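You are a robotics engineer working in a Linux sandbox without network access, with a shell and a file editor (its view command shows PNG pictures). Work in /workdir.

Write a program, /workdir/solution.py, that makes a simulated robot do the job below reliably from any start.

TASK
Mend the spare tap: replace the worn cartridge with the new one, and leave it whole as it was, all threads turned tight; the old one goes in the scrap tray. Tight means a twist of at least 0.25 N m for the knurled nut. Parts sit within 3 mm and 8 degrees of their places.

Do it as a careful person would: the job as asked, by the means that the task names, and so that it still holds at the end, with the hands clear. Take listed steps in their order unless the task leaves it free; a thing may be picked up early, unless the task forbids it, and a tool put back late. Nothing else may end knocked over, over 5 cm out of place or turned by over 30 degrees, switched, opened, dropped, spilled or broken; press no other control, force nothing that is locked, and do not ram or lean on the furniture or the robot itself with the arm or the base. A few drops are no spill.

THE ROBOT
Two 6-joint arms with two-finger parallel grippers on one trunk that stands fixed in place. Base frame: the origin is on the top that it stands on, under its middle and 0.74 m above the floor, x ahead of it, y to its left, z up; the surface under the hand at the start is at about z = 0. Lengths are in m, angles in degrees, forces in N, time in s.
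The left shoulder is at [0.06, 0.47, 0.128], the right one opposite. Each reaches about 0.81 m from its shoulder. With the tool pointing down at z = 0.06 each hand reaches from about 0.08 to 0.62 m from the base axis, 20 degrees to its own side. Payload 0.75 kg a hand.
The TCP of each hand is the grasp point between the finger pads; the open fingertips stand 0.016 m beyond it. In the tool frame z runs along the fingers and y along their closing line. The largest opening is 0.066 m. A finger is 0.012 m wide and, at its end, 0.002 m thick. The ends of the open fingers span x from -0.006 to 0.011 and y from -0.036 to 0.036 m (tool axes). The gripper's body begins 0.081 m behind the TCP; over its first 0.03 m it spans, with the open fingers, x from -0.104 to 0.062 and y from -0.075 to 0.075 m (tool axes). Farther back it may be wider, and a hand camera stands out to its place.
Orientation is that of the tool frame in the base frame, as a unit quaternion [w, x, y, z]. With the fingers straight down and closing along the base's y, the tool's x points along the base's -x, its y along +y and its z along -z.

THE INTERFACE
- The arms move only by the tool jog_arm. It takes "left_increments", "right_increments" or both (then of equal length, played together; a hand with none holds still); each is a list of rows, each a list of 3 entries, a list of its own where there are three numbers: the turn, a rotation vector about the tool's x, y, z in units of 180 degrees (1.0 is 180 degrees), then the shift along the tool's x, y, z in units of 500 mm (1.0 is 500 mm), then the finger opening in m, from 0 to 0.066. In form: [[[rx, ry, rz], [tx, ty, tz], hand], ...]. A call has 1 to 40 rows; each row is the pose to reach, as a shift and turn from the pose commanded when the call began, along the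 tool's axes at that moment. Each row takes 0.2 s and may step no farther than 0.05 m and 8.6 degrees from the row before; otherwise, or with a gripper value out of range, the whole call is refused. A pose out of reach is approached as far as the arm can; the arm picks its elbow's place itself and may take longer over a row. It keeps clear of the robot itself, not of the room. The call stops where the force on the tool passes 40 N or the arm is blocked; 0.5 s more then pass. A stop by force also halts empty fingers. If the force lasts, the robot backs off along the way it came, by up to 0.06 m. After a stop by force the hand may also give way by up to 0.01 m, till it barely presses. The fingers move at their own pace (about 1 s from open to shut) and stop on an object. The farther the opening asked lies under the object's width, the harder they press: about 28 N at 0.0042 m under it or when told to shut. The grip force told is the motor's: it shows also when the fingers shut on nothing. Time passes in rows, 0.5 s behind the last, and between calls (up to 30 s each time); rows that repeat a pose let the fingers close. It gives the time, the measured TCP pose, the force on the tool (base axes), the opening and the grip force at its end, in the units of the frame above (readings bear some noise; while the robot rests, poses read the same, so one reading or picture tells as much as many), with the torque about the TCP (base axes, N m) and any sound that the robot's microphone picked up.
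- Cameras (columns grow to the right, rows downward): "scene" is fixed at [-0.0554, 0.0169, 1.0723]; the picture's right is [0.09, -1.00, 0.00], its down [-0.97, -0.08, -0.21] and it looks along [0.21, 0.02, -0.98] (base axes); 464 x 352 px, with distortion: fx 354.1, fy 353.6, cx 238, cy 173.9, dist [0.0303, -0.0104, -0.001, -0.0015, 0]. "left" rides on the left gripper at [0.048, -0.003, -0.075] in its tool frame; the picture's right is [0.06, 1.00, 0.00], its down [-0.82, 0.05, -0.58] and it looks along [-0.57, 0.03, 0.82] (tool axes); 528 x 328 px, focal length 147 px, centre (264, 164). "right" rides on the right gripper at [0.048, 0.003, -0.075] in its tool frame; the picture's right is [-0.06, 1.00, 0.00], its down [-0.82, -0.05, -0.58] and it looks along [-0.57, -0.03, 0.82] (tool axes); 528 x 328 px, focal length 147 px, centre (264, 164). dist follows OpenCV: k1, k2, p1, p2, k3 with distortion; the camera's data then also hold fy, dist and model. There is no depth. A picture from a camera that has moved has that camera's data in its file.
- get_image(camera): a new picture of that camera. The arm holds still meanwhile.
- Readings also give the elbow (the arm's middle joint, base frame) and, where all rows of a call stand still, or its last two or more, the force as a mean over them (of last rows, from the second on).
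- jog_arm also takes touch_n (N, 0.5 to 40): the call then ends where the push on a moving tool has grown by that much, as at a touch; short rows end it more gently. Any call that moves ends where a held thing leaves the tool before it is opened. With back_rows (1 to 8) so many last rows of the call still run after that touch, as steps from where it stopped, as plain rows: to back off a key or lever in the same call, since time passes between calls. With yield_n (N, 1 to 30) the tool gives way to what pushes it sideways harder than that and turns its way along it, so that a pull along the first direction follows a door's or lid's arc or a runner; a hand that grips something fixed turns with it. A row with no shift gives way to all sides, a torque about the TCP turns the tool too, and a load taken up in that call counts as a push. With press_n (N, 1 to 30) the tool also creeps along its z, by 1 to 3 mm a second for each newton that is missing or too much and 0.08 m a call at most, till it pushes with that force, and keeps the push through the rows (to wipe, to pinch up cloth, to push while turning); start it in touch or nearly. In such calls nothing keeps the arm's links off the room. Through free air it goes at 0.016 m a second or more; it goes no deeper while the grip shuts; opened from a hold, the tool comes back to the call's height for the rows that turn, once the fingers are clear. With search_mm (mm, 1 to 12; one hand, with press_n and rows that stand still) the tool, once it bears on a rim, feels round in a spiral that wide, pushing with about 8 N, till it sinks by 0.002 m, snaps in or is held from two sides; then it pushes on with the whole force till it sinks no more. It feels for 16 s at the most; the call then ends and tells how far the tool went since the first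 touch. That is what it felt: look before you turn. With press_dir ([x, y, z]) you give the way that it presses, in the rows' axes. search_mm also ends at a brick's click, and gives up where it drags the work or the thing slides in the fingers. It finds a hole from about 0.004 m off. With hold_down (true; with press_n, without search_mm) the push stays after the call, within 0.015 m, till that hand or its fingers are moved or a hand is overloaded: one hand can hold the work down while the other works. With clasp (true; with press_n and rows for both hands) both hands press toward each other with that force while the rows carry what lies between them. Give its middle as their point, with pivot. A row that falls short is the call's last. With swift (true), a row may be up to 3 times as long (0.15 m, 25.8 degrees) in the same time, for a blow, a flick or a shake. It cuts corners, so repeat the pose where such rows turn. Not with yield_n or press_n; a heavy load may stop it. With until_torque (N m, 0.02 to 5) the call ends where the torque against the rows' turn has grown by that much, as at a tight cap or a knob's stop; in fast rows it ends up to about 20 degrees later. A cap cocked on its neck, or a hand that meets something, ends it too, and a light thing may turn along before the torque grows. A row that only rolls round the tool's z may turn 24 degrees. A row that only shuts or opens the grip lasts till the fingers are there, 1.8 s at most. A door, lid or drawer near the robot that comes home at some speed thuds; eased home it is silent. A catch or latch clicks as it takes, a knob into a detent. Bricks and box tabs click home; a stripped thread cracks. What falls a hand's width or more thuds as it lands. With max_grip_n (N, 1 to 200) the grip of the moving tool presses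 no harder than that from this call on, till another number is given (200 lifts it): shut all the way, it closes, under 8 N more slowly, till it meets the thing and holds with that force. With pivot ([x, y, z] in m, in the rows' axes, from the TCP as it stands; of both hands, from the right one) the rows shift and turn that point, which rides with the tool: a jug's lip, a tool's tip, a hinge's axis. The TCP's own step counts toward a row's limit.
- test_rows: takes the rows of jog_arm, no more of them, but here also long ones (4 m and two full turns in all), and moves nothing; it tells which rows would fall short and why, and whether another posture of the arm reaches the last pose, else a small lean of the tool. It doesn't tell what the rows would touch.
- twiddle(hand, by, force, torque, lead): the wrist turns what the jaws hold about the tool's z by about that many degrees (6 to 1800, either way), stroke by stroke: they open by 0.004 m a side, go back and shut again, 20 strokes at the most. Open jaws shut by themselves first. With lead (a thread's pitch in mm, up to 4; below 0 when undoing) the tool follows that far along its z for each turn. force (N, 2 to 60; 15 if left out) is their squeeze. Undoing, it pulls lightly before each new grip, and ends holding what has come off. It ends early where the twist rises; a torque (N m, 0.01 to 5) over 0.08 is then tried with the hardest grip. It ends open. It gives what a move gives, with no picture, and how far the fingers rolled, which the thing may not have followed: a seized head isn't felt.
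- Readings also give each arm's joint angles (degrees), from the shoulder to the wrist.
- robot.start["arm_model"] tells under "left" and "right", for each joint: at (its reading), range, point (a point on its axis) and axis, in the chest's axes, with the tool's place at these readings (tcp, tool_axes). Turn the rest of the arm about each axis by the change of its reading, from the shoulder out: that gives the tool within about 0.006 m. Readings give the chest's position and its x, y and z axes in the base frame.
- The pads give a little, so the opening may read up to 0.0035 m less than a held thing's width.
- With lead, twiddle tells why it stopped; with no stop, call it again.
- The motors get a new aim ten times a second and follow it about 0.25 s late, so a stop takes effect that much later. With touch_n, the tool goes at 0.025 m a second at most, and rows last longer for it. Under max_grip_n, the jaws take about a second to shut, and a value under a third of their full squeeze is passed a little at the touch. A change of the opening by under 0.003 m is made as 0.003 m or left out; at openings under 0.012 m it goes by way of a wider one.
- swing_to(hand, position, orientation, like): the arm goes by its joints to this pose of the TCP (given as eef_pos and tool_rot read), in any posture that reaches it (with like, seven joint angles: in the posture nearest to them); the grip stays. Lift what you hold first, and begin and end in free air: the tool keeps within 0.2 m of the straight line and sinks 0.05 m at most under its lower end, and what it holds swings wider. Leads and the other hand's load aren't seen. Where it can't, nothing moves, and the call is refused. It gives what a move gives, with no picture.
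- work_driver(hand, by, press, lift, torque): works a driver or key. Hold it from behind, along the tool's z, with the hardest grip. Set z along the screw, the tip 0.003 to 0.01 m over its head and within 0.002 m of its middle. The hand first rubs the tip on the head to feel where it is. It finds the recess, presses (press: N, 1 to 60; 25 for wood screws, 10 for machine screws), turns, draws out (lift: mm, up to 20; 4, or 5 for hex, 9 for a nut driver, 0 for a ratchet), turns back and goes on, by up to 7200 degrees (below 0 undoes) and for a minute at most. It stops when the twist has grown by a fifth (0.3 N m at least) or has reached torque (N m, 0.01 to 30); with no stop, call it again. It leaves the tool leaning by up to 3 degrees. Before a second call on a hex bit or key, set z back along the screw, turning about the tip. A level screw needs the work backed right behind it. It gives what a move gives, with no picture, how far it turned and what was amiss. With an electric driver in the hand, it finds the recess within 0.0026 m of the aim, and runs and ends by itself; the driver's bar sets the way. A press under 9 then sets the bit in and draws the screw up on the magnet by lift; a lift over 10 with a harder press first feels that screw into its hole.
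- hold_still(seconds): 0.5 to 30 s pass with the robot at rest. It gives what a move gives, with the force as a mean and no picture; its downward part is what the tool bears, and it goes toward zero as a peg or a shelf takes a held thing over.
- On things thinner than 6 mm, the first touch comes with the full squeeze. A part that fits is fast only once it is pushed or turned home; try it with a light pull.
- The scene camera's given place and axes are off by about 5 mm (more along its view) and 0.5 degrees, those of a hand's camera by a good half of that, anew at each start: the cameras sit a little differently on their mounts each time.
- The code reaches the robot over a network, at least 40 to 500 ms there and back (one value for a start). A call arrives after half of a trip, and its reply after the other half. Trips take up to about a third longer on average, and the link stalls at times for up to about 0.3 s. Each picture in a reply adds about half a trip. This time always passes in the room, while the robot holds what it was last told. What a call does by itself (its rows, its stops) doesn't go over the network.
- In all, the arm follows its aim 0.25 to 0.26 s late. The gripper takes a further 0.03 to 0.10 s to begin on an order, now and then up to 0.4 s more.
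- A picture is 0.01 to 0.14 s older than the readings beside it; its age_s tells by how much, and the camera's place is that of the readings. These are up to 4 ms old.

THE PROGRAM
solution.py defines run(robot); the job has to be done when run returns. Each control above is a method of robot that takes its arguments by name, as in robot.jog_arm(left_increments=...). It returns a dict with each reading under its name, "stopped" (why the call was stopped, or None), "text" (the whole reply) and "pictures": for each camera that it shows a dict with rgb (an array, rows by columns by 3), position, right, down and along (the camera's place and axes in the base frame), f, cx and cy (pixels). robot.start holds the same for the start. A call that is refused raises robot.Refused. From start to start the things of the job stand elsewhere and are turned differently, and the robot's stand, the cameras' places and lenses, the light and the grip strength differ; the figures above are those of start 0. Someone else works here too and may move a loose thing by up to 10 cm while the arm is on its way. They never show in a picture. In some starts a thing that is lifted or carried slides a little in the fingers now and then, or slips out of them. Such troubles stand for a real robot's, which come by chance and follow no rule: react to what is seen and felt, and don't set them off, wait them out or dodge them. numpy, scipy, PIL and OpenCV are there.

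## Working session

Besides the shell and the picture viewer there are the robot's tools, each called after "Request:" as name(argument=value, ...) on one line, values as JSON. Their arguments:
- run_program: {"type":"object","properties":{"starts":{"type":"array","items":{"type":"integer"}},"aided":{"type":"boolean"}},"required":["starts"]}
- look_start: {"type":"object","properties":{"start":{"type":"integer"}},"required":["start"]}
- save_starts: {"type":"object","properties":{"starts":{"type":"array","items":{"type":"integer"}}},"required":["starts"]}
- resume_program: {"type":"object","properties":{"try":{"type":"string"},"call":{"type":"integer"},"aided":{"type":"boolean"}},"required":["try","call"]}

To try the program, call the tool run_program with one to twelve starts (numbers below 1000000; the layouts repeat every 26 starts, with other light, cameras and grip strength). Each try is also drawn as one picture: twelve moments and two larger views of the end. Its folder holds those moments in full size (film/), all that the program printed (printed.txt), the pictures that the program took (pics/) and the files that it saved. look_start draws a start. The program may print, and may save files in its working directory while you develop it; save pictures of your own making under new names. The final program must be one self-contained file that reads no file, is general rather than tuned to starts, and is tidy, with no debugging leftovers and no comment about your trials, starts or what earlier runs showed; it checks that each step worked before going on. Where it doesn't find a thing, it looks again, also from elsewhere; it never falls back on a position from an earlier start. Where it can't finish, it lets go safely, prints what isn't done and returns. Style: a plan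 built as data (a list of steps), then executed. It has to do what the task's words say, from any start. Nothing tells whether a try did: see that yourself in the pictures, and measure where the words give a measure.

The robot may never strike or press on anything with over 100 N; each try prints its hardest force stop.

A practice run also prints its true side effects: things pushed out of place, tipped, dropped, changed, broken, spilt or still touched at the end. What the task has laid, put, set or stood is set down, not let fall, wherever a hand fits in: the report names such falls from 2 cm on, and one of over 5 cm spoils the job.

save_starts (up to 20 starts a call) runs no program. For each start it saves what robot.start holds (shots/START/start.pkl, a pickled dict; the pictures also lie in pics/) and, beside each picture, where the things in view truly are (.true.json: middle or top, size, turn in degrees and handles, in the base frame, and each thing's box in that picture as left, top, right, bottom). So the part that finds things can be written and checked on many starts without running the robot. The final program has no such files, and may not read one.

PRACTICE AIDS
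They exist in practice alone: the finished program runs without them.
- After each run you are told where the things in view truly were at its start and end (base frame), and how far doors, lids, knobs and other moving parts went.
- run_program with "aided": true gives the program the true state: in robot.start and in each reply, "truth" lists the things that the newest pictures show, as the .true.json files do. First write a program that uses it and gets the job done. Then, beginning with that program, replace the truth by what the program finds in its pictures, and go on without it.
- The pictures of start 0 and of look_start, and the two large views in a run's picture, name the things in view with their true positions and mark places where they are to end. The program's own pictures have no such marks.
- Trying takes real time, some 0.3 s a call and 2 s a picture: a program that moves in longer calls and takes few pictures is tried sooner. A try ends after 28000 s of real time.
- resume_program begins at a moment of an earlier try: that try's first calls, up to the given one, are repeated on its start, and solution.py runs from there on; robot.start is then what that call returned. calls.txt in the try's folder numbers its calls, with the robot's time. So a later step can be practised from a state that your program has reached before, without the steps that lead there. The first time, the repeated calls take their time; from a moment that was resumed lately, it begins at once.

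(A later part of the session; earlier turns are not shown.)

Request:
run_program(starts=[65,66,67,68,69,70,71,72,73,74,75,76], aided=true)

```text
start 65: the program ran to its end; ended at 873 s after 754 calls; force stops 0; side effects: none; picture: runs/033_start65/film.png
truly, at the start (base frame, m): spare tap middle [0.192, -0.05, 0.067], turned -88.0 degrees; new cartridge middle [0.066, 0.191, 0.041], turned -106.0 degrees; mixer handle middle [0.191, -0.05, 0.177], turned -88.0 degrees; dome cover middle [0.221, -0.049, 0.139], turned -88.0 degrees; scrap tray top [0.149, -0.225, 0.004], turned -79.0 degrees; scrap tray middle [0.149, -0.225, 0.013], turned -79.0 degrees; leaflet middle [0.455, -0.019, 0.133], turned -85.0 degrees; napkin middle [0.373, -0.533, 0.027], its own corners [[0.411, -0.531, 0.006], [0.45, -0.594, 0.025], [0.287, -0.662, 0.007], [0.294, -0.414, 0.044]], 36% lying open; linen basket middle [0.37, -0.555, 0.033], turned -90.0 degrees; parts tray middle [0.127, 0.236, 0.006], turned -106.0 degrees
truly, at the end (base frame, m): spare tap middle [0.192, -0.05, 0.067], turned -88.0 degrees; new cartridge middle [0.22, -0.048, 0.144], turned -88.0 degrees; thrust washer middle [0.221, -0.048, 0.143], turned 11.0 degrees; mixer handle middle [0.19, -0.049, 0.177], turned -88.0 degrees; dome cover middle [0.221, -0.049, 0.139], turned -88.0 degrees; worn cartridge middle [0.142, -0.227, 0.041], turned -88.0 degrees; scrap tray top [0.149, -0.225, 0.004], turned -79.0 degrees; napkin middle [0.373, -0.534, 0.026], its own corners [[0.411, -0.533, 0.006], [0.451, -0.595, 0.025], [0.287, -0.665, 0.007], [0.294, -0.421, 0.041]], 35% lying open; linen basket middle [0.37, -0.557, 0.033], turned -90.0 degrees; scrap tray middle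 [0.149, -0.225, 0.013], turned -79.0 degrees; parts tray middle [0.127, 0.236, 0.006], turned -106.0 degrees; leaflet middle [0.455, -0.019, 0.133], turned -85.0 degrees
#416 put on the thrust washer: the thrust washer has left the fingers
END 754 clock 873

start 66: the program ran to its end; ended at 809 s after 675 calls; force stops 0; side effects: none; picture: runs/033_start66/film.png
truly, at the start (base frame, m): spare tap middle [0.2, -0.033, 0.067], turned -110.0 degrees; new cartridge middle [0.063, 0.205, 0.041], turned -125.0 degrees; mixer handle middle [0.199, -0.033, 0.177], turned -110.0 degrees; dome cover middle [0.228, -0.043, 0.139], turned -110.0 degrees; scrap tray top [0.126, -0.23, 0.004], turned -66.0 degrees; scrap tray middle [0.126, -0.23, 0.013], turned -66.0 degrees; napkin middle [0.373, -0.533, 0.027], its own corners [[0.411, -0.531, 0.006], [0.45, -0.594, 0.025], [0.287, -0.662, 0.007], [0.294, -0.414, 0.044]], 36% lying open; leaflet middle [0.458, 0.021, 0.133], turned -93.0 degrees; linen basket middle [0.37, -0.555, 0.033], turned -90.0 degrees; parts tray middle [0.136, 0.228, 0.006], turned -125.0 degrees
truly, at the end (base frame, m): spare tap middle [0.2, -0.033, 0.067], turned -110.0 degrees; new cartridge middle [0.227, -0.043, 0.144], turned -110.0 degrees; thrust washer middle [0.23, -0.042, 0.157], turned -96.0 degrees; limiter ring middle [0.371, -0.285, 0.004], turned -88.0 degrees; mixer handle middle [0.279, -0.283, 0.012], turned -88.0 degrees; knurled nut middle [0.281, -0.355, 0.013], turned -34.0 degrees; dome cover middle [0.259, -0.197, 0.024], turned -88.0 degrees; worn cartridge middle [0.126, -0.232, 0.041], turned -104.0 degrees; scrap tray top [0.126, -0.23, 0.004], turned -66.0 degrees; napkin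 middle [0.373, -0.533, 0.027], its own corners [[0.411, -0.531, 0.006], [0.45, -0.594, 0.025], [0.287, -0.662, 0.007], [0.294, -0.414, 0.044]], 36% lying open; linen basket middle [0.37, -0.555, 0.033], turned -90.0 degrees; scrap tray middle [0.126, -0.23, 0.013], turned -66.0 degrees; parts tray middle [0.136, 0.228, 0.006], turned -125.0 degrees; leaflet middle [0.458, 0.021, 0.133], turned -93.0 degrees
#418 put on the thrust washer: the thrust washer has left the fingers
#448 put on the thrust washer: the thrust washer is not to be seen
#490 put on the thrust washer: the thrust washer is not to be seen
#523 put on the thrust washer: the thrust washer is not to be seen
#565 put on the thrust washer: the thrust washer is not to be seen
#601 put on the thrust washer: the thrust washer is not to be seen
#640 put on the thrust washer: the thrust washer is not to be seen
#673 put on the thrust washer: the thrust washer is not to be seen
#673 GAVE UP
END 675 clock 808

start 67: the program ran to its end; ended at 1003 s after 734 calls; force stops 0; side effects: none; picture: runs/033_start67/film.png
truly, at the start (base frame, m): spare tap middle [0.186, -0.061, 0.067], turned -112.0 degrees; new cartridge middle [0.065, 0.152, 0.041], turned -104.0 degrees; mixer handle middle [0.185, -0.06, 0.177], turned -112.0 degrees; dome cover middle [0.214, -0.072, 0.139], turned -112.0 degrees; scrap tray top [0.174, -0.286, 0.004], turned -95.0 degrees; scrap tray middle [0.174, -0.286, 0.013], turned -95.0 degrees; napkin middle [0.373, -0.583, 0.027], its own corners [[0.411, -0.581, 0.006], [0.45, -0.644, 0.025], [0.287, -0.712, 0.007], [0.294, -0.464, 0.044]], 36% lying open; leaflet middle [0.44, -0.06, 0.133], turned -95.0 degrees; linen basket middle [0.37,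 -0.605, 0.033], turned -90.0 degrees
truly, at the end (base frame, m): spare tap middle [0.188, -0.062, 0.067], turned -113.0 degrees; new cartridge middle [0.214, -0.073, 0.144], turned -112.0 degrees; limiter ring middle [0.215, -0.074, 0.152], turned -18.0 degrees; mixer handle middle [0.186, -0.063, 0.177], turned -112.0 degrees; knurled nut middle [0.215, -0.074, 0.135], turned -25.0 degrees; dome cover middle [0.215, -0.074, 0.139], turned -113.0 degrees; worn cartridge middle [0.184, -0.265, 0.041], turned -126.0 degrees; scrap tray top [0.174, -0.286, 0.004], turned -95.0 degrees; scrap tray middle [0.174, -0.286, 0.013], turned -95.0 degrees; napkin middle [0.373, -0.583, 0.027], its own corners [[0.411, -0.581, 0.006], [0.45, -0.644, 0.025], [0.287, -0.712, 0.007], [0.296, -0.466, 0.044]], 36% lying open; linen basket middle [0.37, -0.605, 0.033], turned -90.0 degrees; parts tray middle [0.124, 0.199, 0.006], turned -104.0 degrees; leaflet middle [0.443, -0.059, 0.133], turned -94.0 degrees
END 734 clock 1003

start 68: the program ran to its end; ended at 2506 s after 1258 calls; force stops 1, the hardest at 57 N; side effects: none; picture: runs/033_start68/film.png
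truly, at the start (base frame, m): spare tap middle [0.214, -0.001, 0.067], turned -60.0 degrees; new cartridge middle [0.144, 0.182, 0.041], turned -73.0 degrees; mixer handle middle [0.213, -0.002, 0.177], turned -60.0 degrees; dome cover middle [0.239, 0.014, 0.139], turned -60.0 degrees; scrap tray top [0.17, -0.226, 0.004], turned -61.0 degrees; leaflet middle [0.443, -0.007, 0.133], turned -90.0 degrees; scrap tray middle [0.17, -0.226, 0.013], turned -61.0 degrees; parts tray middle [0.17, 0.253, 0.006], turned -73.0 degrees
truly, at the end (base frame, m): spare tap middle [0.225, 0.16, 0.067], turned 19.0 degrees; new cartridge middle [0.215, 0.187, 0.144], turned 17.0 degrees; mixer handle middle [0.222, 0.282, 0.015], turned 27.0 degrees; dome cover middle [0.215, 0.188, 0.14], turned 49.0 degrees; worn cartridge middle [0.16, -0.217, 0.041], turned -60.0 degrees; napkin middle [0.373, -0.533, 0.027], its own corners [[0.411, -0.531, 0.006], [0.45, -0.594, 0.025], [0.287, -0.662, 0.007], [0.294, -0.414, 0.044]], 36% lying open; linen basket middle [0.37, -0.555, 0.033], turned -90.0 degrees; parts tray middle [0.11, 0.349, 0.006], turned -56.0 degrees; scrap tray middle [0.17, -0.226, 0.013], turned -61.0 degrees
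#845 put on the mixer handle: the mixer handle is not on its seat
#915 put on the mixer handle: the mixer handle is not to be seen
#979 put on the mixer handle: the left arm was stopped on its way
#1012 put on the mixer handle: there is no way to take the mixer handle
#1071 put on the mixer handle: the left arm was stopped on its way
#1141 put on the mixer handle: the left arm was stopped on its way
#1214 put on the mixer handle: the left arm was stopped on its way
#1256 put on the mixer handle: there is no way to take the mixer handle
#1256 GAVE UP
END 1258 clock 2506

start 69: the program ran to its end; ended at 2383 s after 1285 calls; force stops 0; side effects: none; picture: runs/033_start69/film.png
truly, at the start (base frame, m): spare tap middle [0.172, -0.018, 0.067], turned -104.0 degrees; new cartridge middle [0.12, 0.144, 0.041], turned -79.0 degrees; mixer handle middle [0.171, -0.017, 0.177], turned -104.0 degrees; dome cover middle [0.201, -0.025, 0.139], turned -104.0 degrees; scrap tray top [0.12, -0.231, 0.004], turned -101.0 degrees; leaflet middle [0.442, 0.011, 0.133], turned -104.0 degrees; scrap tray middle [0.12, -0.231, 0.013], turned -101.0 degrees; parts tray middle [0.154, 0.211, 0.006], turned -79.0 degrees; napkin middle [0.372, -0.533, 0.027], its own corners [[0.411, -0.531, 0.006], [0.45, -0.594, 0.025], [0.287, -0.662, 0.007], [0.294, -0.414, 0.044]], 36% lying open
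truly, at the end (base frame, m): spare tap middle [0.174, -0.019, 0.067], turned -106.0 degrees; new cartridge middle [0.202, -0.028, 0.144], turned -106.0 degrees; mixer handle middle [0.372, -0.234, 0.016], turned -109.0 degrees; dome cover middle [0.203, -0.028, 0.139], turned -108.0 degrees; worn cartridge middle [0.126, -0.246, 0.041], turned -106.0 degrees; scrap tray top [0.121, -0.231, 0.004], turned -101.0 degrees; napkin middle [0.372, -0.533, 0.027], its own corners [[0.411, -0.531, 0.006], [0.45, -0.594, 0.025], [0.287, -0.662, 0.007], [0.294, -0.414, 0.044]], 36% lying open; linen basket middle [0.37, -0.555, 0.033], turned -90.0 degrees; parts tray middle [0.154, 0.211, 0.006], turned -79.0 degrees; scrap tray middle [0.121, -0.231, 0.013], turned -101.0 degrees; leaflet middle [0.442, 0.011, 0.133], turned -104.0 degrees
#35 take off the mixer handle: the mixer handle has left the fingers
#737 put on the mixer handle: the mixer handle has left the fingers
#815 put on the mixer handle: the mixer handle is not to be seen
#893 put on the mixer handle: the mixer handle is not to be seen
#971 put on the mixer handle: the mixer handle is not to be seen
#1049 put on the mixer handle: the mixer handle is not to be seen
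#1127 put on the mixer handle: the mixer handle is not to be seen
#1205 put on the mixer handle: the mixer handle is not to be seen
#1283 put on the mixer handle: the mixer handle is not to be seen
#1283 GAVE UP
END 1285 clock 2383

start 70: the program ran to its end; ended at 1123 s after 728 calls; force stops 0; side effects: none; picture: runs/033_start70/film.png
truly, at the start (base frame, m): spare tap middle [0.154, -0.036, 0.067], turned -88.0 degrees; new cartridge middle [0.078, 0.166, 0.041], turned -113.0 degrees; mixer handle middle [0.153, -0.036, 0.177], turned -88.0 degrees; dome cover middle [0.183, -0.035, 0.139], turned -88.0 degrees; scrap tray top [0.137, -0.245, 0.004], turned -90.0 degrees; scrap tray middle [0.137, -0.245, 0.013], turned -90.0 degrees; leaflet middle [0.442, -0.056, 0.133], turned -101.0 degrees; napkin middle [0.373, -0.583, 0.027], its own corners [[0.411, -0.581, 0.006], [0.45, -0.644, 0.025], [0.287, -0.712, 0.007], [0.294, -0.464, 0.044]], 36% lying open
truly, at the end (base frame, m): spare tap middle [0.154, -0.036, 0.067], turned -88.0 degrees; new cartridge middle [0.182, -0.034, 0.144], turned -87.0 degrees; mixer handle middle [0.152, -0.036, 0.177], turned -87.0 degrees; knurled nut middle [0.183, -0.035, 0.135], turned -39.0 degrees; dome cover middle [0.183, -0.035, 0.139], turned -87.0 degrees; worn cartridge middle [0.135, -0.241, 0.041], turned -92.0 degrees; scrap tray top [0.137, -0.245, 0.004], turned -90.0 degrees; napkin middle [0.373, -0.583, 0.027], its own corners [[0.411, -0.581, 0.006], [0.45, -0.644, 0.025], [0.287, -0.712, 0.007], [0.294, -0.464, 0.044]], 36% lying open; linen basket middle [0.37, -0.605, 0.033], turned -90.0 degrees; scrap tray middle [0.137, -0.245, 0.013], turned -90.0 degrees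; parts tray middle [0.144, 0.203, 0.006], turned -113.0 degrees; leaflet middle [0.442, -0.056, 0.133], turned -101.0 degrees
END 728 clock 1123

start 71: the program ran to its end; ended at 1413 s after 1464 calls; force stops 0; side effects: none; picture: runs/033_start71/film.png
truly, at the start (base frame, m): spare tap middle [0.155, -0.127, 0.067], turned -99.0 degrees; new cartridge middle [0.115, 0.088, 0.041], turned -94.0 degrees; mixer handle middle [0.154, -0.127, 0.177], turned -99.0 degrees; dome cover middle [0.184, -0.132, 0.139], turned -99.0 degrees; scrap tray top [0.136, -0.318, 0.004], turned -129.0 degrees; scrap tray middle [0.136, -0.318, 0.013], turned -129.0 degrees; napkin middle [0.373, -0.633, 0.027], its own corners [[0.411, -0.631, 0.006], [0.45, -0.694, 0.025], [0.287, -0.762, 0.007], [0.294, -0.514, 0.044]], 36% lying open; linen basket middle [0.37, -0.655, 0.033], turned -90.0 degrees; leaflet middle [0.444, -0.079, 0.133], turned -81.0 degrees
truly, at the end (base frame, m): spare tap middle [0.155, -0.127, 0.067], turned -99.0 degrees; new cartridge middle [0.183, -0.131, 0.144], turned -94.0 degrees; thrust washer middle [0.184, -0.131, 0.143], turned -99.0 degrees; limiter ring middle [0.184, -0.131, 0.152], turned -99.0 degrees; mixer handle middle [0.3, -0.341, 0.012], turned -88.0 degrees; knurled nut middle [0.184, -0.132, 0.135], turned -52.0 degrees; dome cover middle [0.184, -0.132, 0.139], turned -39.0 degrees; worn cartridge middle [0.143, -0.294, 0.041], turned -104.0 degrees; scrap tray top [0.136, -0.318, 0.004], turned -129.0 degrees; scrap tray middle [0.136, -0.318, 0.013], turned -129.0 degrees; napkin middle [0.373, -0.633, 0.027], its own corners [[0.411, -0.631, 0.006], [0.45, -0.694, 0.025], [0.287,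 -0.762, 0.007], [0.294, -0.514, 0.044]], 36% lying open; linen basket middle [0.37, -0.655, 0.033], turned -90.0 degrees; parts tray middle [0.165, 0.145, 0.006], turned -94.0 degrees; leaflet middle [0.444, -0.079, 0.133], turned -81.0 degrees
#764 put on the mixer handle: the mixer handle cannot be taken as it has to be held
#846 put on the mixer handle: the mixer handle cannot be taken as it has to be held
#933 put on the mixer handle: the mixer handle cannot be taken as it has to be held
#1017 put on the mixer handle: the mixer handle cannot be taken as it has to be held
#1100 put on the mixer handle: the mixer handle cannot be taken as it has to be held
#1225 put on the mixer handle: the fingers did not get the mixer handle
#1342 put on the mixer handle: the fingers did not get the mixer handle
#1462 put on the mixer handle: the fingers did not get the mixer handle
#1462 GAVE UP
END 1464 clock 1412

start 72: the program ran to its end; ended at 1193 s after 1144 calls; force stops 0; side effects: none; picture: runs/033_start72/film.png
truly, at the start (base frame, m): spare tap middle [0.209, -0.012, 0.067], turned -115.0 degrees; new cartridge middle [0.074, 0.166, 0.041], turned -91.0 degrees; mixer handle middle [0.208, -0.011, 0.177], turned -115.0 degrees; dome cover middle [0.236, -0.024, 0.139], turned -115.0 degrees; scrap tray top [0.133, -0.225, 0.004], turned -118.0 degrees; leaflet middle [0.45, -0.029, 0.133], turned -89.0 degrees; scrap tray middle [0.133, -0.225, 0.013], turned -118.0 degrees; parts tray middle [0.122, 0.225, 0.006], turned -91.0 degrees; napkin middle [0.372, -0.533, 0.027], its own corners [[0.411, -0.531, 0.006], [0.45, -0.594, 0.025], [0.287, -0.662, 0.007], [0.294, -0.414, 0.044]], 36% lying open
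truly, at the end (base frame, m): spare tap middle [0.209, -0.012, 0.067], turned -115.0 degrees; new cartridge middle [0.235, -0.024, 0.144], turned -113.0 degrees; mixer handle middle [0.284, -0.277, 0.012], turned -91.0 degrees; dome cover middle [0.236, -0.025, 0.139], turned -116.0 degrees; worn cartridge middle [0.108, -0.229, 0.041], turned -135.0 degrees; scrap tray top [0.13, -0.226, 0.004], turned -119.0 degrees; scrap tray middle [0.13, -0.226, 0.013], turned -119.0 degrees; leaflet middle [0.45, -0.029, 0.133], turned -89.0 degrees; napkin middle [0.372, -0.533, 0.027], its own corners [[0.411, -0.531, 0.006], [0.45, -0.594, 0.025], [0.287, -0.662, 0.007], [0.294, -0.414, 0.044]], 36% lying open; linen basket middle [0.37, -0.555, 0.033], turned -90.0 degrees; parts tray middle [0.122, 0.225, 0.006], turned -91.0 degrees
#761 put on the mixer handle: the mixer handle cannot be taken as it has to be held
#850 put on the mixer handle: the mixer handle cannot be taken as it has to be held
#938 put on the mixer handle: the fingers met something on their way to the mixer handle
#969 put on the mixer handle: the fingers met something on their way to the mixer handle
#1044 put on the mixer handle: the fingers met something on their way to the mixer handle
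#1121 put on the mixer handle: the fingers met something on their way to the mixer handle
#1136 put on the mixer handle: the mixer handle is not where it was seen
#1142 put on the mixer handle: the mixer handle is not where it was seen
#1142 GAVE UP
END 1144 clock 1193

start 73: the program ran to its end; ended at 1048 s after 887 calls; force stops 0; side effects: none; picture: runs/033_start73/film.png
truly, at the start (base frame, m): spare tap middle [0.216, -0.004, 0.067], turned -75.0 degrees; new cartridge middle [0.101, 0.183, 0.041], turned -93.0 degrees; mixer handle middle [0.215, -0.004, 0.177], turned -75.0 degrees; dome cover middle [0.245, 0.004, 0.139], turned -75.0 degrees; scrap tray top [0.145, -0.182, 0.004], turned -83.0 degrees; leaflet middle [0.453, 0.008, 0.133], turned -87.0 degrees; scrap tray middle [0.145, -0.182, 0.013], turned -83.0 degrees; parts tray middle [0.15, 0.241, 0.006], turned -93.0 degrees
truly, at the end (base frame, m): spare tap middle [0.218, -0.003, 0.067], turned -74.0 degrees; mixer handle middle [0.217, -0.003, 0.177], turned -75.0 degrees; dome cover middle [0.246, 0.005, 0.139], turned -74.0 degrees; worn cartridge middle [0.145, -0.186, 0.041], turned -75.0 degrees; scrap tray top [0.145, -0.182, 0.004], turned -83.0 degrees; napkin middle [0.372, -0.533, 0.027], its own corners [[0.411, -0.531, 0.006], [0.45, -0.594, 0.025], [0.287, -0.662, 0.007], [0.294, -0.414, 0.044]], 36% lying open; linen basket middle [0.37, -0.555, 0.033], turned -90.0 degrees; parts tray middle [0.15, 0.241, 0.006], turned -93.0 degrees; scrap tray middle [0.145, -0.182, 0.013], turned -83.0 degrees
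#126 take off the limiter ring: the limiter ring has left the fingers
#418 put on the thrust washer: the fingers did not get the thrust washer
#591 put on the knurled nut: the knurled nut does not go on
END 887 clock 1048

start 74: the program ran to its end; ended at 904 s after 758 calls; force stops 0; side effects: none; picture: runs/033_start74/film.png
truly, at the start (base frame, m): spare tap middle [0.204, -0.037, 0.067], turned -77.0 degrees; new cartridge middle [0.115, 0.189, 0.041], turned -106.0 degrees; mixer handle middle [0.203, -0.037, 0.177], turned -77.0 degrees; dome cover middle [0.233, -0.03, 0.139], turned -77.0 degrees; scrap tray top [0.133, -0.24, 0.004], turned -104.0 degrees; leaflet middle [0.434, -0.024, 0.133], turned -93.0 degrees; scrap tray middle [0.133, -0.24, 0.013], turned -104.0 degrees; parts tray middle [0.176, 0.234, 0.006], turned -106.0 degrees; napkin middle [0.373, -0.533, 0.027], its own corners [[0.411, -0.531, 0.006], [0.45, -0.594, 0.025], [0.287, -0.662, 0.007], [0.294, -0.414, 0.044]], 36% lying open
truly, at the end (base frame, m): spare tap middle [0.204, -0.037, 0.067], turned -77.0 degrees; new cartridge middle [0.232, -0.031, 0.144], turned -77.0 degrees; limiter ring middle [0.233, -0.03, 0.152], turned -76.0 degrees; mixer handle middle [0.203, -0.037, 0.177], turned -77.0 degrees; knurled nut middle [0.233, -0.03, 0.135], turned -40.0 degrees; dome cover middle [0.233, -0.03, 0.139], turned -77.0 degrees; worn cartridge middle [0.127, -0.233, 0.041], turned -72.0 degrees; scrap tray top [0.133, -0.24, 0.004], turned -104.0 degrees; napkin middle [0.373, -0.533, 0.027], its own corners [[0.411, -0.531, 0.006], [0.45, -0.594, 0.025], [0.287, -0.662, 0.007], [0.294, -0.414, 0.044]], 36% lying open; linen basket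 middle [0.37, -0.555, 0.033], turned -90.0 degrees; parts tray middle [0.176, 0.234, 0.006], turned -106.0 degrees; scrap tray middle [0.133, -0.24, 0.013], turned -104.0 degrees; leaflet middle [0.434, -0.024, 0.133], turned -93.0 degrees
END 758 clock 904

start 75: the program ran to its end; ended at 924 s after 750 calls; force stops 0; side effects: none; picture: runs/033_start75/film.png
truly, at the start (base frame, m): spare tap middle [0.227, 0.028, 0.067], turned -84.0 degrees; new cartridge middle [0.126, 0.178, 0.041], turned -88.0 degrees; mixer handle middle [0.226, 0.028, 0.177], turned -84.0 degrees; dome cover middle [0.257, 0.031, 0.139], turned -84.0 degrees; scrap tray top [0.144, -0.208, 0.004], turned -99.0 degrees; leaflet middle [0.453, -0.01, 0.133], turned -90.0 degrees; scrap tray middle [0.144, -0.208, 0.013], turned -99.0 degrees; parts tray middle [0.17, 0.24, 0.006], turned -88.0 degrees
truly, at the end (base frame, m): spare tap middle [0.231, 0.029, 0.067], turned -81.0 degrees; mixer handle middle [0.229, 0.03, 0.177], turned -82.0 degrees; dome cover middle [0.26, 0.034, 0.139], turned -142.0 degrees; worn cartridge middle [0.152, -0.19, 0.041], turned -78.0 degrees; scrap tray top [0.144, -0.208, 0.004], turned -99.0 degrees; napkin middle [0.372, -0.533, 0.027], its own corners [[0.411, -0.531, 0.006], [0.45, -0.594, 0.025], [0.287, -0.662, 0.007], [0.294, -0.414, 0.044]], 36% lying open; linen basket middle [0.37, -0.555, 0.033], turned -90.0 degrees; parts tray middle [0.17, 0.24, 0.006], turned -88.0 degrees; scrap tray middle [0.144, -0.208, 0.013], turned -99.0 degrees
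#366 put in the new cartridge: the fingers did not get the new cartridge
END 750 clock 924

start 76: the program ran to its end; ended at 858 s after 744 calls; force stops 0; side effects: none; picture: runs/033_start76/film.png
truly, at the start (base frame, m): spare tap middle [0.225, -0.04, 0.067], turned -80.0 degrees; new cartridge middle [0.078, 0.164, 0.041], turned -108.0 degrees; mixer handle middle [0.224, -0.041, 0.177], turned -80.0 degrees; dome cover middle [0.255, -0.035, 0.139], turned -80.0 degrees; scrap tray top [0.139, -0.224, 0.004], turned -77.0 degrees; scrap tray middle [0.139, -0.224, 0.013], turned -77.0 degrees; napkin middle [0.372, -0.533, 0.027], its own corners [[0.411, -0.531, 0.006], [0.45, -0.594, 0.025], [0.287, -0.662, 0.007], [0.294, -0.414, 0.044]], 36% lying open; leaflet middle [0.454, 0.012, 0.133], turned -87.0 degrees; linen basket middle [0.37, -0.555, 0.033], turned -90.0 degrees; parts tray middle [0.14, 0.208, 0.006], turned -108.0 degrees
truly, at the end (base frame, m): spare tap middle [0.228, -0.041, 0.067], turned -82.0 degrees; new cartridge middle [0.256, -0.037, 0.144], turned -80.0 degrees; thrust washer middle [0.256, -0.037, 0.143], turned -82.0 degrees; limiter ring middle [0.257, -0.037, 0.152], turned -79.0 degrees; mixer handle middle [0.227, -0.042, 0.177], turned -80.0 degrees; knurled nut middle [0.257, -0.037, 0.135], turned -55.0 degrees; dome cover middle [0.257, -0.037, 0.139], turned -82.0 degrees; worn cartridge middle [0.136, -0.218, 0.041], turned -73.0 degrees; scrap tray top [0.139, -0.224, 0.004], turned -77.0 degrees; napkin middle [0.372, -0.533, 0.027], its own corners [[0.411, -0.531, 0.006], [0.45, -0.594, 0.025], [0.287, -0.662, 0.007], [0.294, -0.414, 0.044]], 36% lying open; linen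 basket middle [0.37, -0.555, 0.033], turned -90.0 degrees; scrap tray middle [0.139, -0.224, 0.013], turned -77.0 degrees; parts tray middle [0.14, 0.208, 0.006], turned -108.0 degrees; leaflet middle [0.455, 0.022, 0.133], turned -87.0 degrees
#459 put on the knurled nut: the fingers met something on their way to the knurled nut
END 744 clock 858
```

```bash
cd /workdir && ./ev 033 | cut -c1-420; ./lg 033_start68 tap,handle,cover 770 850 | cut -c1-220
```

```text
033_start65 |0@0 |1@8 |2@14 |3@53 |4@103 |5@144 |6@185 |7@234 |8@274 |9@330 |10@344 |11@391 STOP#415 #416!the thrust washer has left the fingers tint0.351 tint-0.005 |12@471 STOP#513 |13@523 |14@571 |15@620 |16@687 |17@710 END 754
033_start66 |0@0 |1@8 |2@14 |3@56 |4@109 |5@151 |6@193 |7@241 |8@281 |9@337 |10@351 STOP#383 |11@391 STOP#417 #418!the thrust washer has left the fingers #448!the thrust washer is not to be seen #490!the thrust washer is not to be seen #523!the thrust washer is not to be seen #565!the thrust washer is not to be seen #601!the thrust washer is not to be seen #640!the thrust washer is not to be seen #673!the thrust wash
033_start67 |0@0 |1@8 |2@14 |3@54 |4@105 |5@148 |6@191 |7@238 |8@280 |9@336 |10@350 STOP#381 |11@389 tint0.002 |12@442 |13@495 |14@547 |15@590 |16@657 |17@683 END 734
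033_start68 |0@0 |1@10 |2@16 |3@58 |4@106 |5@148 |6@191 |7@237 |8@279 |9@339 |10@350 STOP#383 |11@391 tint-0.023 |12@437 |13@489 |14@539 |15@584 |16@647 |17@677 MISS#718 MISS#747 STOP#762 MISS#773 MISS#802 #845!the mixer handle is not on its seat #915!the mixer handle is not to be seen STOP#979 #979!the left arm was stopped on its way STOP#979 #1012!there is no way to take the mixer handle STOP#1071 #1071!the left ar
033_start69 |0@0 |1@8 |2@14 STOP#34 #35!the mixer handle has left the fingers |3@89 |4@137 |5@178 |6@223 |7@267 |8@307 |9@361 |10@375 |11@424 tint0.025 |12@479 |13@527 |14@575 |15@620 |16@685 |17@712 STOP#736 #737!the mixer handle has left the fingers #815!the mixer handle is not to be seen #893!the mixer handle is not to be seen #971!the mixer handle is not to be seen #1049!the mixer handle is not to be seen #1127!t
033_start70 |0@0 |1@8 |2@14 |3@52 |4@102 |5@143 |6@187 |7@232 |8@276 |9@329 |10@343 |11@391 tint-0.002 |12@441 |13@495 |14@545 |15@591 |16@653 |17@680 END 728
033_start71 |0@0 |1@8 |2@14 |3@58 |4@106 |5@149 |6@191 |7@236 |8@280 |9@335 |10@350 STOP#379 |11@400 tint-0.044 |12@450 |13@500 |14@547 |15@591 |16@655 |17@679 #764!the mixer handle cannot be taken as it has to be held #846!the mixer handle cannot be taken as it has to be held #933!the mixer handle cannot be taken as it has to be held #1017!the mixer handle cannot be taken as it has to be held #1100!the mixer handle 
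033_start72 |0@0 |1@8 |2@14 |3@53 |4@99 |5@142 |6@184 |7@229 |8@275 |9@328 |10@342 STOP#372 |11@381 tint0.035 |12@433 |13@485 |14@535 |15@580 |16@643 |17@669 #761!the mixer handle cannot be taken as it has to be held #850!the mixer handle cannot be taken as it has to be held #938!the fingers met something on their way to the mixer handle #969!the fingers met something on their way to the mixer handle #1044!the finger
033_start73 |0@0 |1@8 |2@14 |3@56 |4@104 STOP#125 #126!the limiter ring has left the fingers |5@170 |6@210 |7@255 |8@292 |9@348 |10@359 STOP#389 |11@397 #418!the fingers did not get the thrust washer tint-0.067 |12@462 MISS#491 STOP#512 MISS#512 MISS#526 MISS#539 MISS#566 #591!the knurled nut does not go on |13@647 |14@700 |15@748 |16@808 |17@834 STOP#877 END 887
033_start74 |0@0 |1@8 |2@14 |3@56 |4@105 |5@145 |6@191 |7@236 |8@279 |9@334 |10@345 |11@394 tint0.000 |12@445 |13@499 |14@548 |15@594 MISS#632 |16@682 |17@709 END 758
033_start75 |0@0 |1@10 |2@16 |3@59 |4@108 |5@152 |6@193 |7@238 |8@278 |9@333 |10@344 #366!the fingers did not get the new cartridge |11@412 tint-0.030 |12@458 |13@512 |14@562 |15@608 |16@673 |17@700 END 750
033_start76 |0@0 |1@8 |2@14 |3@54 |4@106 |5@147 |6@192 |7@239 |8@281 |9@333 |10@347 |11@396 tint-0.053 |12@444 #459!the fingers met something on their way to the knurled nut STOP#502 |13@512 |14@560 |15@606 |16@666 |17@695 END 744
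 #770 1143s l [261.0 20.5 179.4] yaw 20.8 lean [-0.2 4.1] F [-0.4, -1.3, 14.5] Tz 0.07 w 36.5 g 31.0
 #771 1144s l [261.0 20.4 179.4] yaw 20.3 lean [0.1 4.2] F [0.0, -0.2, 16.6] Tz 0.01 w 36.5 g 31.3
 #772 1146s l [262.6 22.3 179.4] yaw 27.6 lean [-0.2 4.3] F [-1.0, 3.6, 13.1] Tz -0.09 w 36.5 g 31.5
 #773 1147s l [262.6 22.4 179.4] yaw 27.8 lean [-0.3 4.2] F [-0.6, 1.3, 17.8] Tz -0.09 w 36.5 g 30.8
 < seat False
 #774 1148s l [262.7 22.4 179.4] yaw 27.9 lean [-0.5 4.1] F [-0.3, 3.6, 8.5] Tz -0.07 w 36.5 g 31.4
 #775 1149s l [262.5 23.1 179.4] yaw 28.2 lean [-1.4 3.8] F [-1.3, 5.2, -0.1] Tz -0.03 w 36.5 g 31.1
 #776 1150s l [261.8 23.5 183.2] yaw 28.3 lean [-2.0 3.6] F [-2.4, 6.4, -2.5] Tz 0.02 w 36.5 g 30.9
 #777 1151s l [262.2 22.7 190.7] yaw 28.3 lean [-1.9 3.4] F [-2.3, 6.1, -2.7] Tz -0.02 w 36.5 g 31.0
 #778 1153s l [261.2 21.3 226.9] yaw 28.1 lean [-0.4 4.4] F [-2.7, 5.5, -4.2] Tz -0.01 w 36.5 g 30.6
 > aim left mixer handle
 #779 1154s l [246.9 19.8 241.6] yaw 26.4 lean [-1.6 3.3] F [-3.0, 6.7, -3.7] Tz 0.04 w 36.5 g 30.8
 #780 1155s l [249.9 17.8 226.5] yaw 26.5 lean [-1.8 3.0] F [1.6, -3.1, 2.4] Tz 0.03 w 36.5 g 30.8
 #781 look tap [214, -1, 67] y-60.0 t0; handle [234, 13, 243] y-67.0 t50; cover [239, 14, 139] y-61.0 t0
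 fit_held 0.17 [6.8 0.2 9.0] yaw -4.7 lean [7.1 176.4]
 > seat left mixer handle
 #782 1157s l [249.8 18.6 205.1] yaw 26.4 lean [-3.0 2.5] F [4.2, -8.5, 1.0] Tz 0.02 w 36.5 g 30.8
 #783 1158s l [249.0 20.0 203.0] yaw 26.8 lean [-3.0 2.4] F [3.7, -8.1, 0.5] Tz -0.04 w 36.5 g 30.8
 #784 1160s l [248.2 21.4 199.2] yaw 27.0 lean [-3.6 2.2] F [2.7, -8.8, 1.6] Tz -0.01 w 36.5 g 31.2
 #785 1161s l [248.1 20.9 196.6] yaw 26.9 lean [-3.4 2.1] F [3.3, -7.6, 0.9] Tz 0.03 w 36.5 g 31.5
 #786 1162s l [248.3 21.3 194.5] yaw 26.9 lean [-3.3 2.3] F [2.4, -6.4, 0.5] Tz 0.06 w 36.5 g 30.9
 #787 1163s l [248.2 21.0 193.1] yaw 26.8 lean [-3.2 2.3] F [3.1, -6.9, 1.6] Tz -0.01 w 36.5 g 30.6
 #788 1164s l [248.3 21.1 192.4] yaw 26.9 lean [-3.1 2.3] F [3.1, -7.4, 3.0] Tz -0.01 w 36.5 g 30.7
 #789 1165s l [249.0 21.3 191.8] yaw 26.9 lean [-3.0 2.3] F [3.7, -8.8, 2.6] Tz 0.03 w 36.5 g 30.9
 #790 1166s l [249.5 21.4 191.2] yaw 27.0 lean [-2.9 2.4] F [4.5, -7.7, 2.7] Tz -0.01 w 36.5 g 31.4
 #791 1168s l [249.6 21.3 190.9] yaw 27.0 lean [-2.6 2.2] F [4.1, -6.6, 5.8] Tz 0.04 w 36.5 g 31.0
 #792 1185s l [252.5 19.7 187.2] yaw 25.8 lean [-1.8 2.9] F [-0.9, 7.8, 13.1] Tz 0.03 w 36.5 g 30.4 {'press_n': 8.0, 'search_mm': 4} ['the left tool went since the first touch: [0.0031, -0.0017, -0.0034]']
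 #793 1186s l [252.8 19.3 187.3] yaw 28.3 lean [-1.6 2.9] F [-0.4, 6.8, 11.7] Tz -0.12 w 36.5 g 31.1
 #794 1187s l [252.9 19.2 187.4] yaw 29.0 lean [-1.6 3.0] F [-0.3, 7.4, 16.0] Tz -0.04 w 36.5 g 30.8
 #795 1188s l [253.7 17.3 186.8] yaw 22.2 lean [-1.0 2.9] F [0.5, 2.4, 16.3] Tz 0.08 w 36.5 g 30.2
 #796 1189s l [253.9 16.9 186.6] yaw 22.0 lean [-0.6 3.1] F [-0.2, 3.1, 18.2] Tz 0.04 w 36.5 g 30.3
 #797 1191s l [254.9 16.5 186.1] yaw 32.7 lean [-0.6 3.1] F [1.8, 3.4, 13.0] Tz -0.12 w 36.5 g 30.1
 #798 1192s l [254.9 16.5 186.1] yaw 33.2 lean [-0.5 3.2] F [2.3, 1.3, 15.7] Tz -0.07 w 36.5 g 30.5
 #799 1193s l [258.3 16.9 179.6] yaw 18.8 lean [-0.6 3.1] F [3.3, 1.2, 15.0] Tz 0.08 w 36.5 g 30.5
 #800 1194s l [258.3 16.9 179.6] yaw 18.4 lean [-0.2 3.2] F [3.3, -0.1, 17.8] Tz 0.01 w 36.5 g 30.7
 #801 1196s l [259.6 18.5 179.6] yaw 24.4 lean [-0.4 3.1] F [2.8, 3.8, 16.6] Tz -0.22 w 36.5 g 30.7
 #802 1197s l [259.6 18.7 179.6] yaw 24.9 lean [-0.2 3.3] F [3.4, 1.4, 18.8] Tz -0.09 w 36.5 g 30.6
 < seat False
 #803 1198s l [259.7 18.6 179.6] yaw 25.1 lean [-0.8 3.2] F [1.1, 5.5, 9.7] Tz -0.1 w 36.5 g 30.4
 #804 1199s l [259.8 18.6 179.6] yaw 25.5 lean [-1.3 2.8] F [2.0, 5.6, 3.6] Tz -0.11 w 36.5 g 30.9
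 #805 1200s l [256.8 18.1 181.5] yaw 25.7 lean [-2.1 2.4] F [0.1, 5.6, -2.6] Tz 0.01 w 36.5 g 30.9
 #806 1201s l [251.0 15.4 188.5] yaw 25.2 lean [-2.1 2.2] F [-2.6, 6.0, -2.8] Tz 0.0 w 36.5 g 30.5
 #807 1203s l [256.3 16.9 223.4] yaw 24.6 lean [-0.7 2.7] F [-2.5, 4.8, -3.2] Tz 0.0 w 36.5 g 30.5
 > aim left mixer handle
 #808 1204s l [249.2 19.9 243.5] yaw 26.4 lean [-1.0 3.4] F [-2.5, 6.2, -4.0] Tz -0.02 w 36.5 g 30.7
 #809 1205s l [249.4 19.5 231.8] yaw 26.9 lean [-1.7 3.2] F [0.0, -1.3, 1.4] Tz 0.01 w 36.5 g 30.8
 #810 look tap [214, -1, 67] y-60.0 t0; handle [234, 16, 252] y-69.0 t49; cover [239, 14, 139] y-63.0 t0
 fit_held 0.21 [6.3 0.1 8.9] yaw -3.5 lean [5.1 176.4]
 > seat left mixer handle
 #811 1207s l [249.9 18.1 214.0] yaw 26.7 lean [-2.3 3.0] F [1.2, -3.6, 1.6] Tz 0.01 w 36.5 g 30.3
 #812 1208s l [249.4 17.0 200.5] yaw 26.8 lean [-2.6 2.5] F [2.7, -8.3, 1.5] Tz -0.02 w 36.5 g 30.6
 #813 1209s l [250.1 17.5 195.6] yaw 26.9 lean [-2.5 2.4] F [2.8, -7.6, 1.7] Tz 0.05 w 36.5 g 30.8
 #814 1210s l [249.8 19.3 193.8] yaw 26.9 lean [-3.0 2.3] F [3.1, -7.3, 1.8] Tz 0.02 w 36.5 g 30.6
 #815 1211s l [249.6 19.7 193.0] yaw 26.8 lean [-3.0 2.3] F [2.9, -6.4, 0.2] Tz 0.0 w 36.5 g 30.7
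 #816 1212s l [249.7 18.7 193.0] yaw 26.8 lean [-2.6 2.3] F [2.3, -6.6, 0.1] Tz 0.05 w 36.5 g 29.7
 #817 1214s l [249.4 18.7 190.6] yaw 26.9 lean [-2.6 2.2] F [2.7, -6.8, 0.7] Tz 0.01 w 36.5 g 30.9
 #818 1215s l [249.6 18.7 188.4] yaw 26.9 lean [-2.6 2.2] F [3.6, -6.7, 2.3] Tz 0.02 w 36.5 g 31.0
 #819 1216s l [249.5 19.2 187.4] yaw 26.8 lean [-2.4 2.3] F [3.0, -7.8, 4.5] Tz 0.01 w 36.5 g 31.0
 #820 1217s l [249.5 19.2 187.3] yaw 26.9 lean [-2.1 2.1] F [2.1, -5.9, 5.2] Tz -0.02 w 36.5 g 30.8
 #821 1218s l [249.5 19.1 187.3] yaw 26.9 lean [-1.7 2.2] F [1.8, -3.1, 7.2] Tz -0.02 w 36.5 g 30.1
 #822 1235s l [252.4 19.1 184.5] yaw 28.4 lean [-0.0 2.5] F [3.2, -6.8, 12.3] Tz -0.1 w 36.5 g 30.4 {'press_n': 8.0, 'search_mm': 4} ['the left tool went since the first touch: [0.0029, 0.0, -0.0029]']
 #823 1236s l [254.6 23.1 181.0] yaw 33.0 lean [-0.7 2.4] F [-0.1, -1.0, 2.2] Tz 0.0 w 36.5 g 30.5
 #824 1237s l [255.6 24.6 179.1] yaw 33.3 lean [-0.9 2.2] F [1.8, -3.0, 12.8] Tz 0.02 w 36.5 g 30.7
 #825 1238s l [255.2 24.2 178.9] yaw 26.2 lean [-0.8 2.4] F [0.9, -0.6, 11.1] Tz -0.01 w 36.5 g 30.4
 #826 1240s l [255.4 24.2 178.8] yaw 25.8 lean [-0.4 2.6] F [0.8, -0.1, 13.4] Tz -0.01 w 36.5 g 30.8
 #827 1241s l [257.3 27.0 178.9] yaw 37.0 lean [-1.1 2.5] F [-0.3, 5.5, 8.5] Tz -0.11 w 36.5 g 30.6
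 #828 1242s l [257.3 27.1 178.8] yaw 37.3 lean [-1.1 2.6] F [1.3, 2.8, 15.8] Tz -0.08 w 36.5 g 30.9
 #829 1243s l [255.5 23.7 178.7] yaw 23.1 lean [0.3 2.8] F [1.1, -0.6, 15.6] Tz 0.19 w 36.5 g 30.7
 #830 1244s l [255.6 23.6 178.7] yaw 22.2 lean [0.5 2.9] F [0.9, 1.2, 17.9] Tz 0.03 w 36.5 g 31.2
 < seat True
 > release left
 #831 1246s l [255.6 23.6 178.7] yaw 22.1 lean [0.5 2.9] F [-0.8, 3.7, 11.0] Tz 0.04 w 36.5 g 30.7
 #832 1247s l [255.6 23.6 178.8] yaw 22.1 lean [0.5 2.9] F [0.0, 2.8, 8.9] Tz 0.04 w 36.5 g 31.0
 #833 1248s l [255.6 23.6 178.8] yaw 22.1 lean [0.4 2.8] F [0.5, 2.0, 6.1] Tz 0.06 w 36.5 g 30.8
 #834 1249s l [255.6 23.6 178.8] yaw 22.1 lean [0.3 2.8] F [1.4, 2.0, 5.4] Tz 0.05 w 36.5 g 31.0
 #835 1250s l [251.4 23.1 173.7] yaw 21.2 lean [-0.9 2.4] F [-1.4, 3.2, -0.3] Tz 0.0 w 58.3 g 0.2
 #836 1251s l [251.1 23.6 177.7] yaw 21.1 lean [-1.1 2.3] F [-2.4, 5.4, -1.6] Tz 0.0 w 58.3 g 0.0
 #837 1252s l [251.2 23.7 184.3] yaw 21.1 lean [-1.1 2.3] F [-1.9, 5.7, -1.8] Tz -0.02 w 58.3 g 0.2
 #838 1254s l [251.2 23.5 190.9] yaw 21.1 lean [-1.2 2.2] F [-2.3, 4.7, -2.7] Tz -0.04 w 58.3 g 0.1
 #839 1255s l [251.4 23.5 198.2] yaw 21.1 lean [-1.1 2.2] F [-2.1, 5.0, -1.8] Tz 0.02 w 58.3 g 0.1
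 #840 1256s l [251.9 22.2 205.9] yaw 21.2 lean [-1.1 2.2] F [-2.4, 6.1, -1.8] Tz -0.01 w 58.3 g 0.1
 #841 1257s l [251.6 22.7 213.7] yaw 21.4 lean [-1.0 2.3] F [-2.6, 6.5, -2.4] Tz 0.01 w 58.3 g 0.0
 #842 1258s l [251.4 23.2 227.5] yaw 21.4 lean [-0.9 2.2] F [-2.1, 6.7, -3.3] Tz -0.01 w 58.3 g 0.1
 > check_top left
 > see_tap left
 #843 1259s l [245.1 18.9 240.8] yaw 26.2 lean [-0.0 0.4] F [-1.7, 6.2, -2.5] Tz -0.01 w 58.3 g 0.1
 #844 1260s l [243.9 15.6 224.8] yaw 27.0 lean [-0.4 -0.6] F [2.0, -5.7, 2.0] Tz 0.02 w 58.3 g 0.2
 #845 look tap [214, -1, 67] y-60.0 t0; handle [274, 172, 15] y62.0 t90; cover [239, 14, 139] y-65.0 t0
 fit_tap 0.60 [243.4 16.3 0.4] yaw 26.5 lean [0.4 -0.2] top [243.8 17.3 150.4] armlean [-1.3 0.2]
!! put on the mixer handle: the mixer handle is not on its seat
 > fetch left mixer handle
 > find_on_tap left mixer handle
 #846 look tap [214, -1, 67] y-60.0 t0; handle [274, 172, 15] y62.0 t90; cover [239, 14, 139] y-65.0 t0
 fit_hanging 0.44 [240.1 17.4 162.6] yaw 26.9 lean [-8.7 8.5]
 #847 1264s l [182.4 15.7 234.4] yaw 0.2 lean [-0.3 -0.1] F [1.2, -7.2, 2.0] Tz -0.02 w 66.0 g 0.0
 #848 1265s l [182.2 16.6 198.6] yaw -0.0 lean [-0.4 -0.1] F [1.8, -7.6, 0.8] Tz 0.03 w 66.0 g 0.0
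 #849 look tap [214, -1, 67] y-60.0 t0; handle [274, 172, 15] y62.0 t90; cover [239, 14, 139] y-65.0 t0
 > find_loose left mixer handle
 #850 1287s l [287.1 9.7 250.2] yaw -0.0 lean [0.8 0.2] F [-1.2, 2.5, -0.2] Tz 0.01 w 66.0 g 0.1 ['left hand out of reach, approached as far as the arm can: row 7 (row 7: joint 5 at its end (1 is at the shoulder); short 
```

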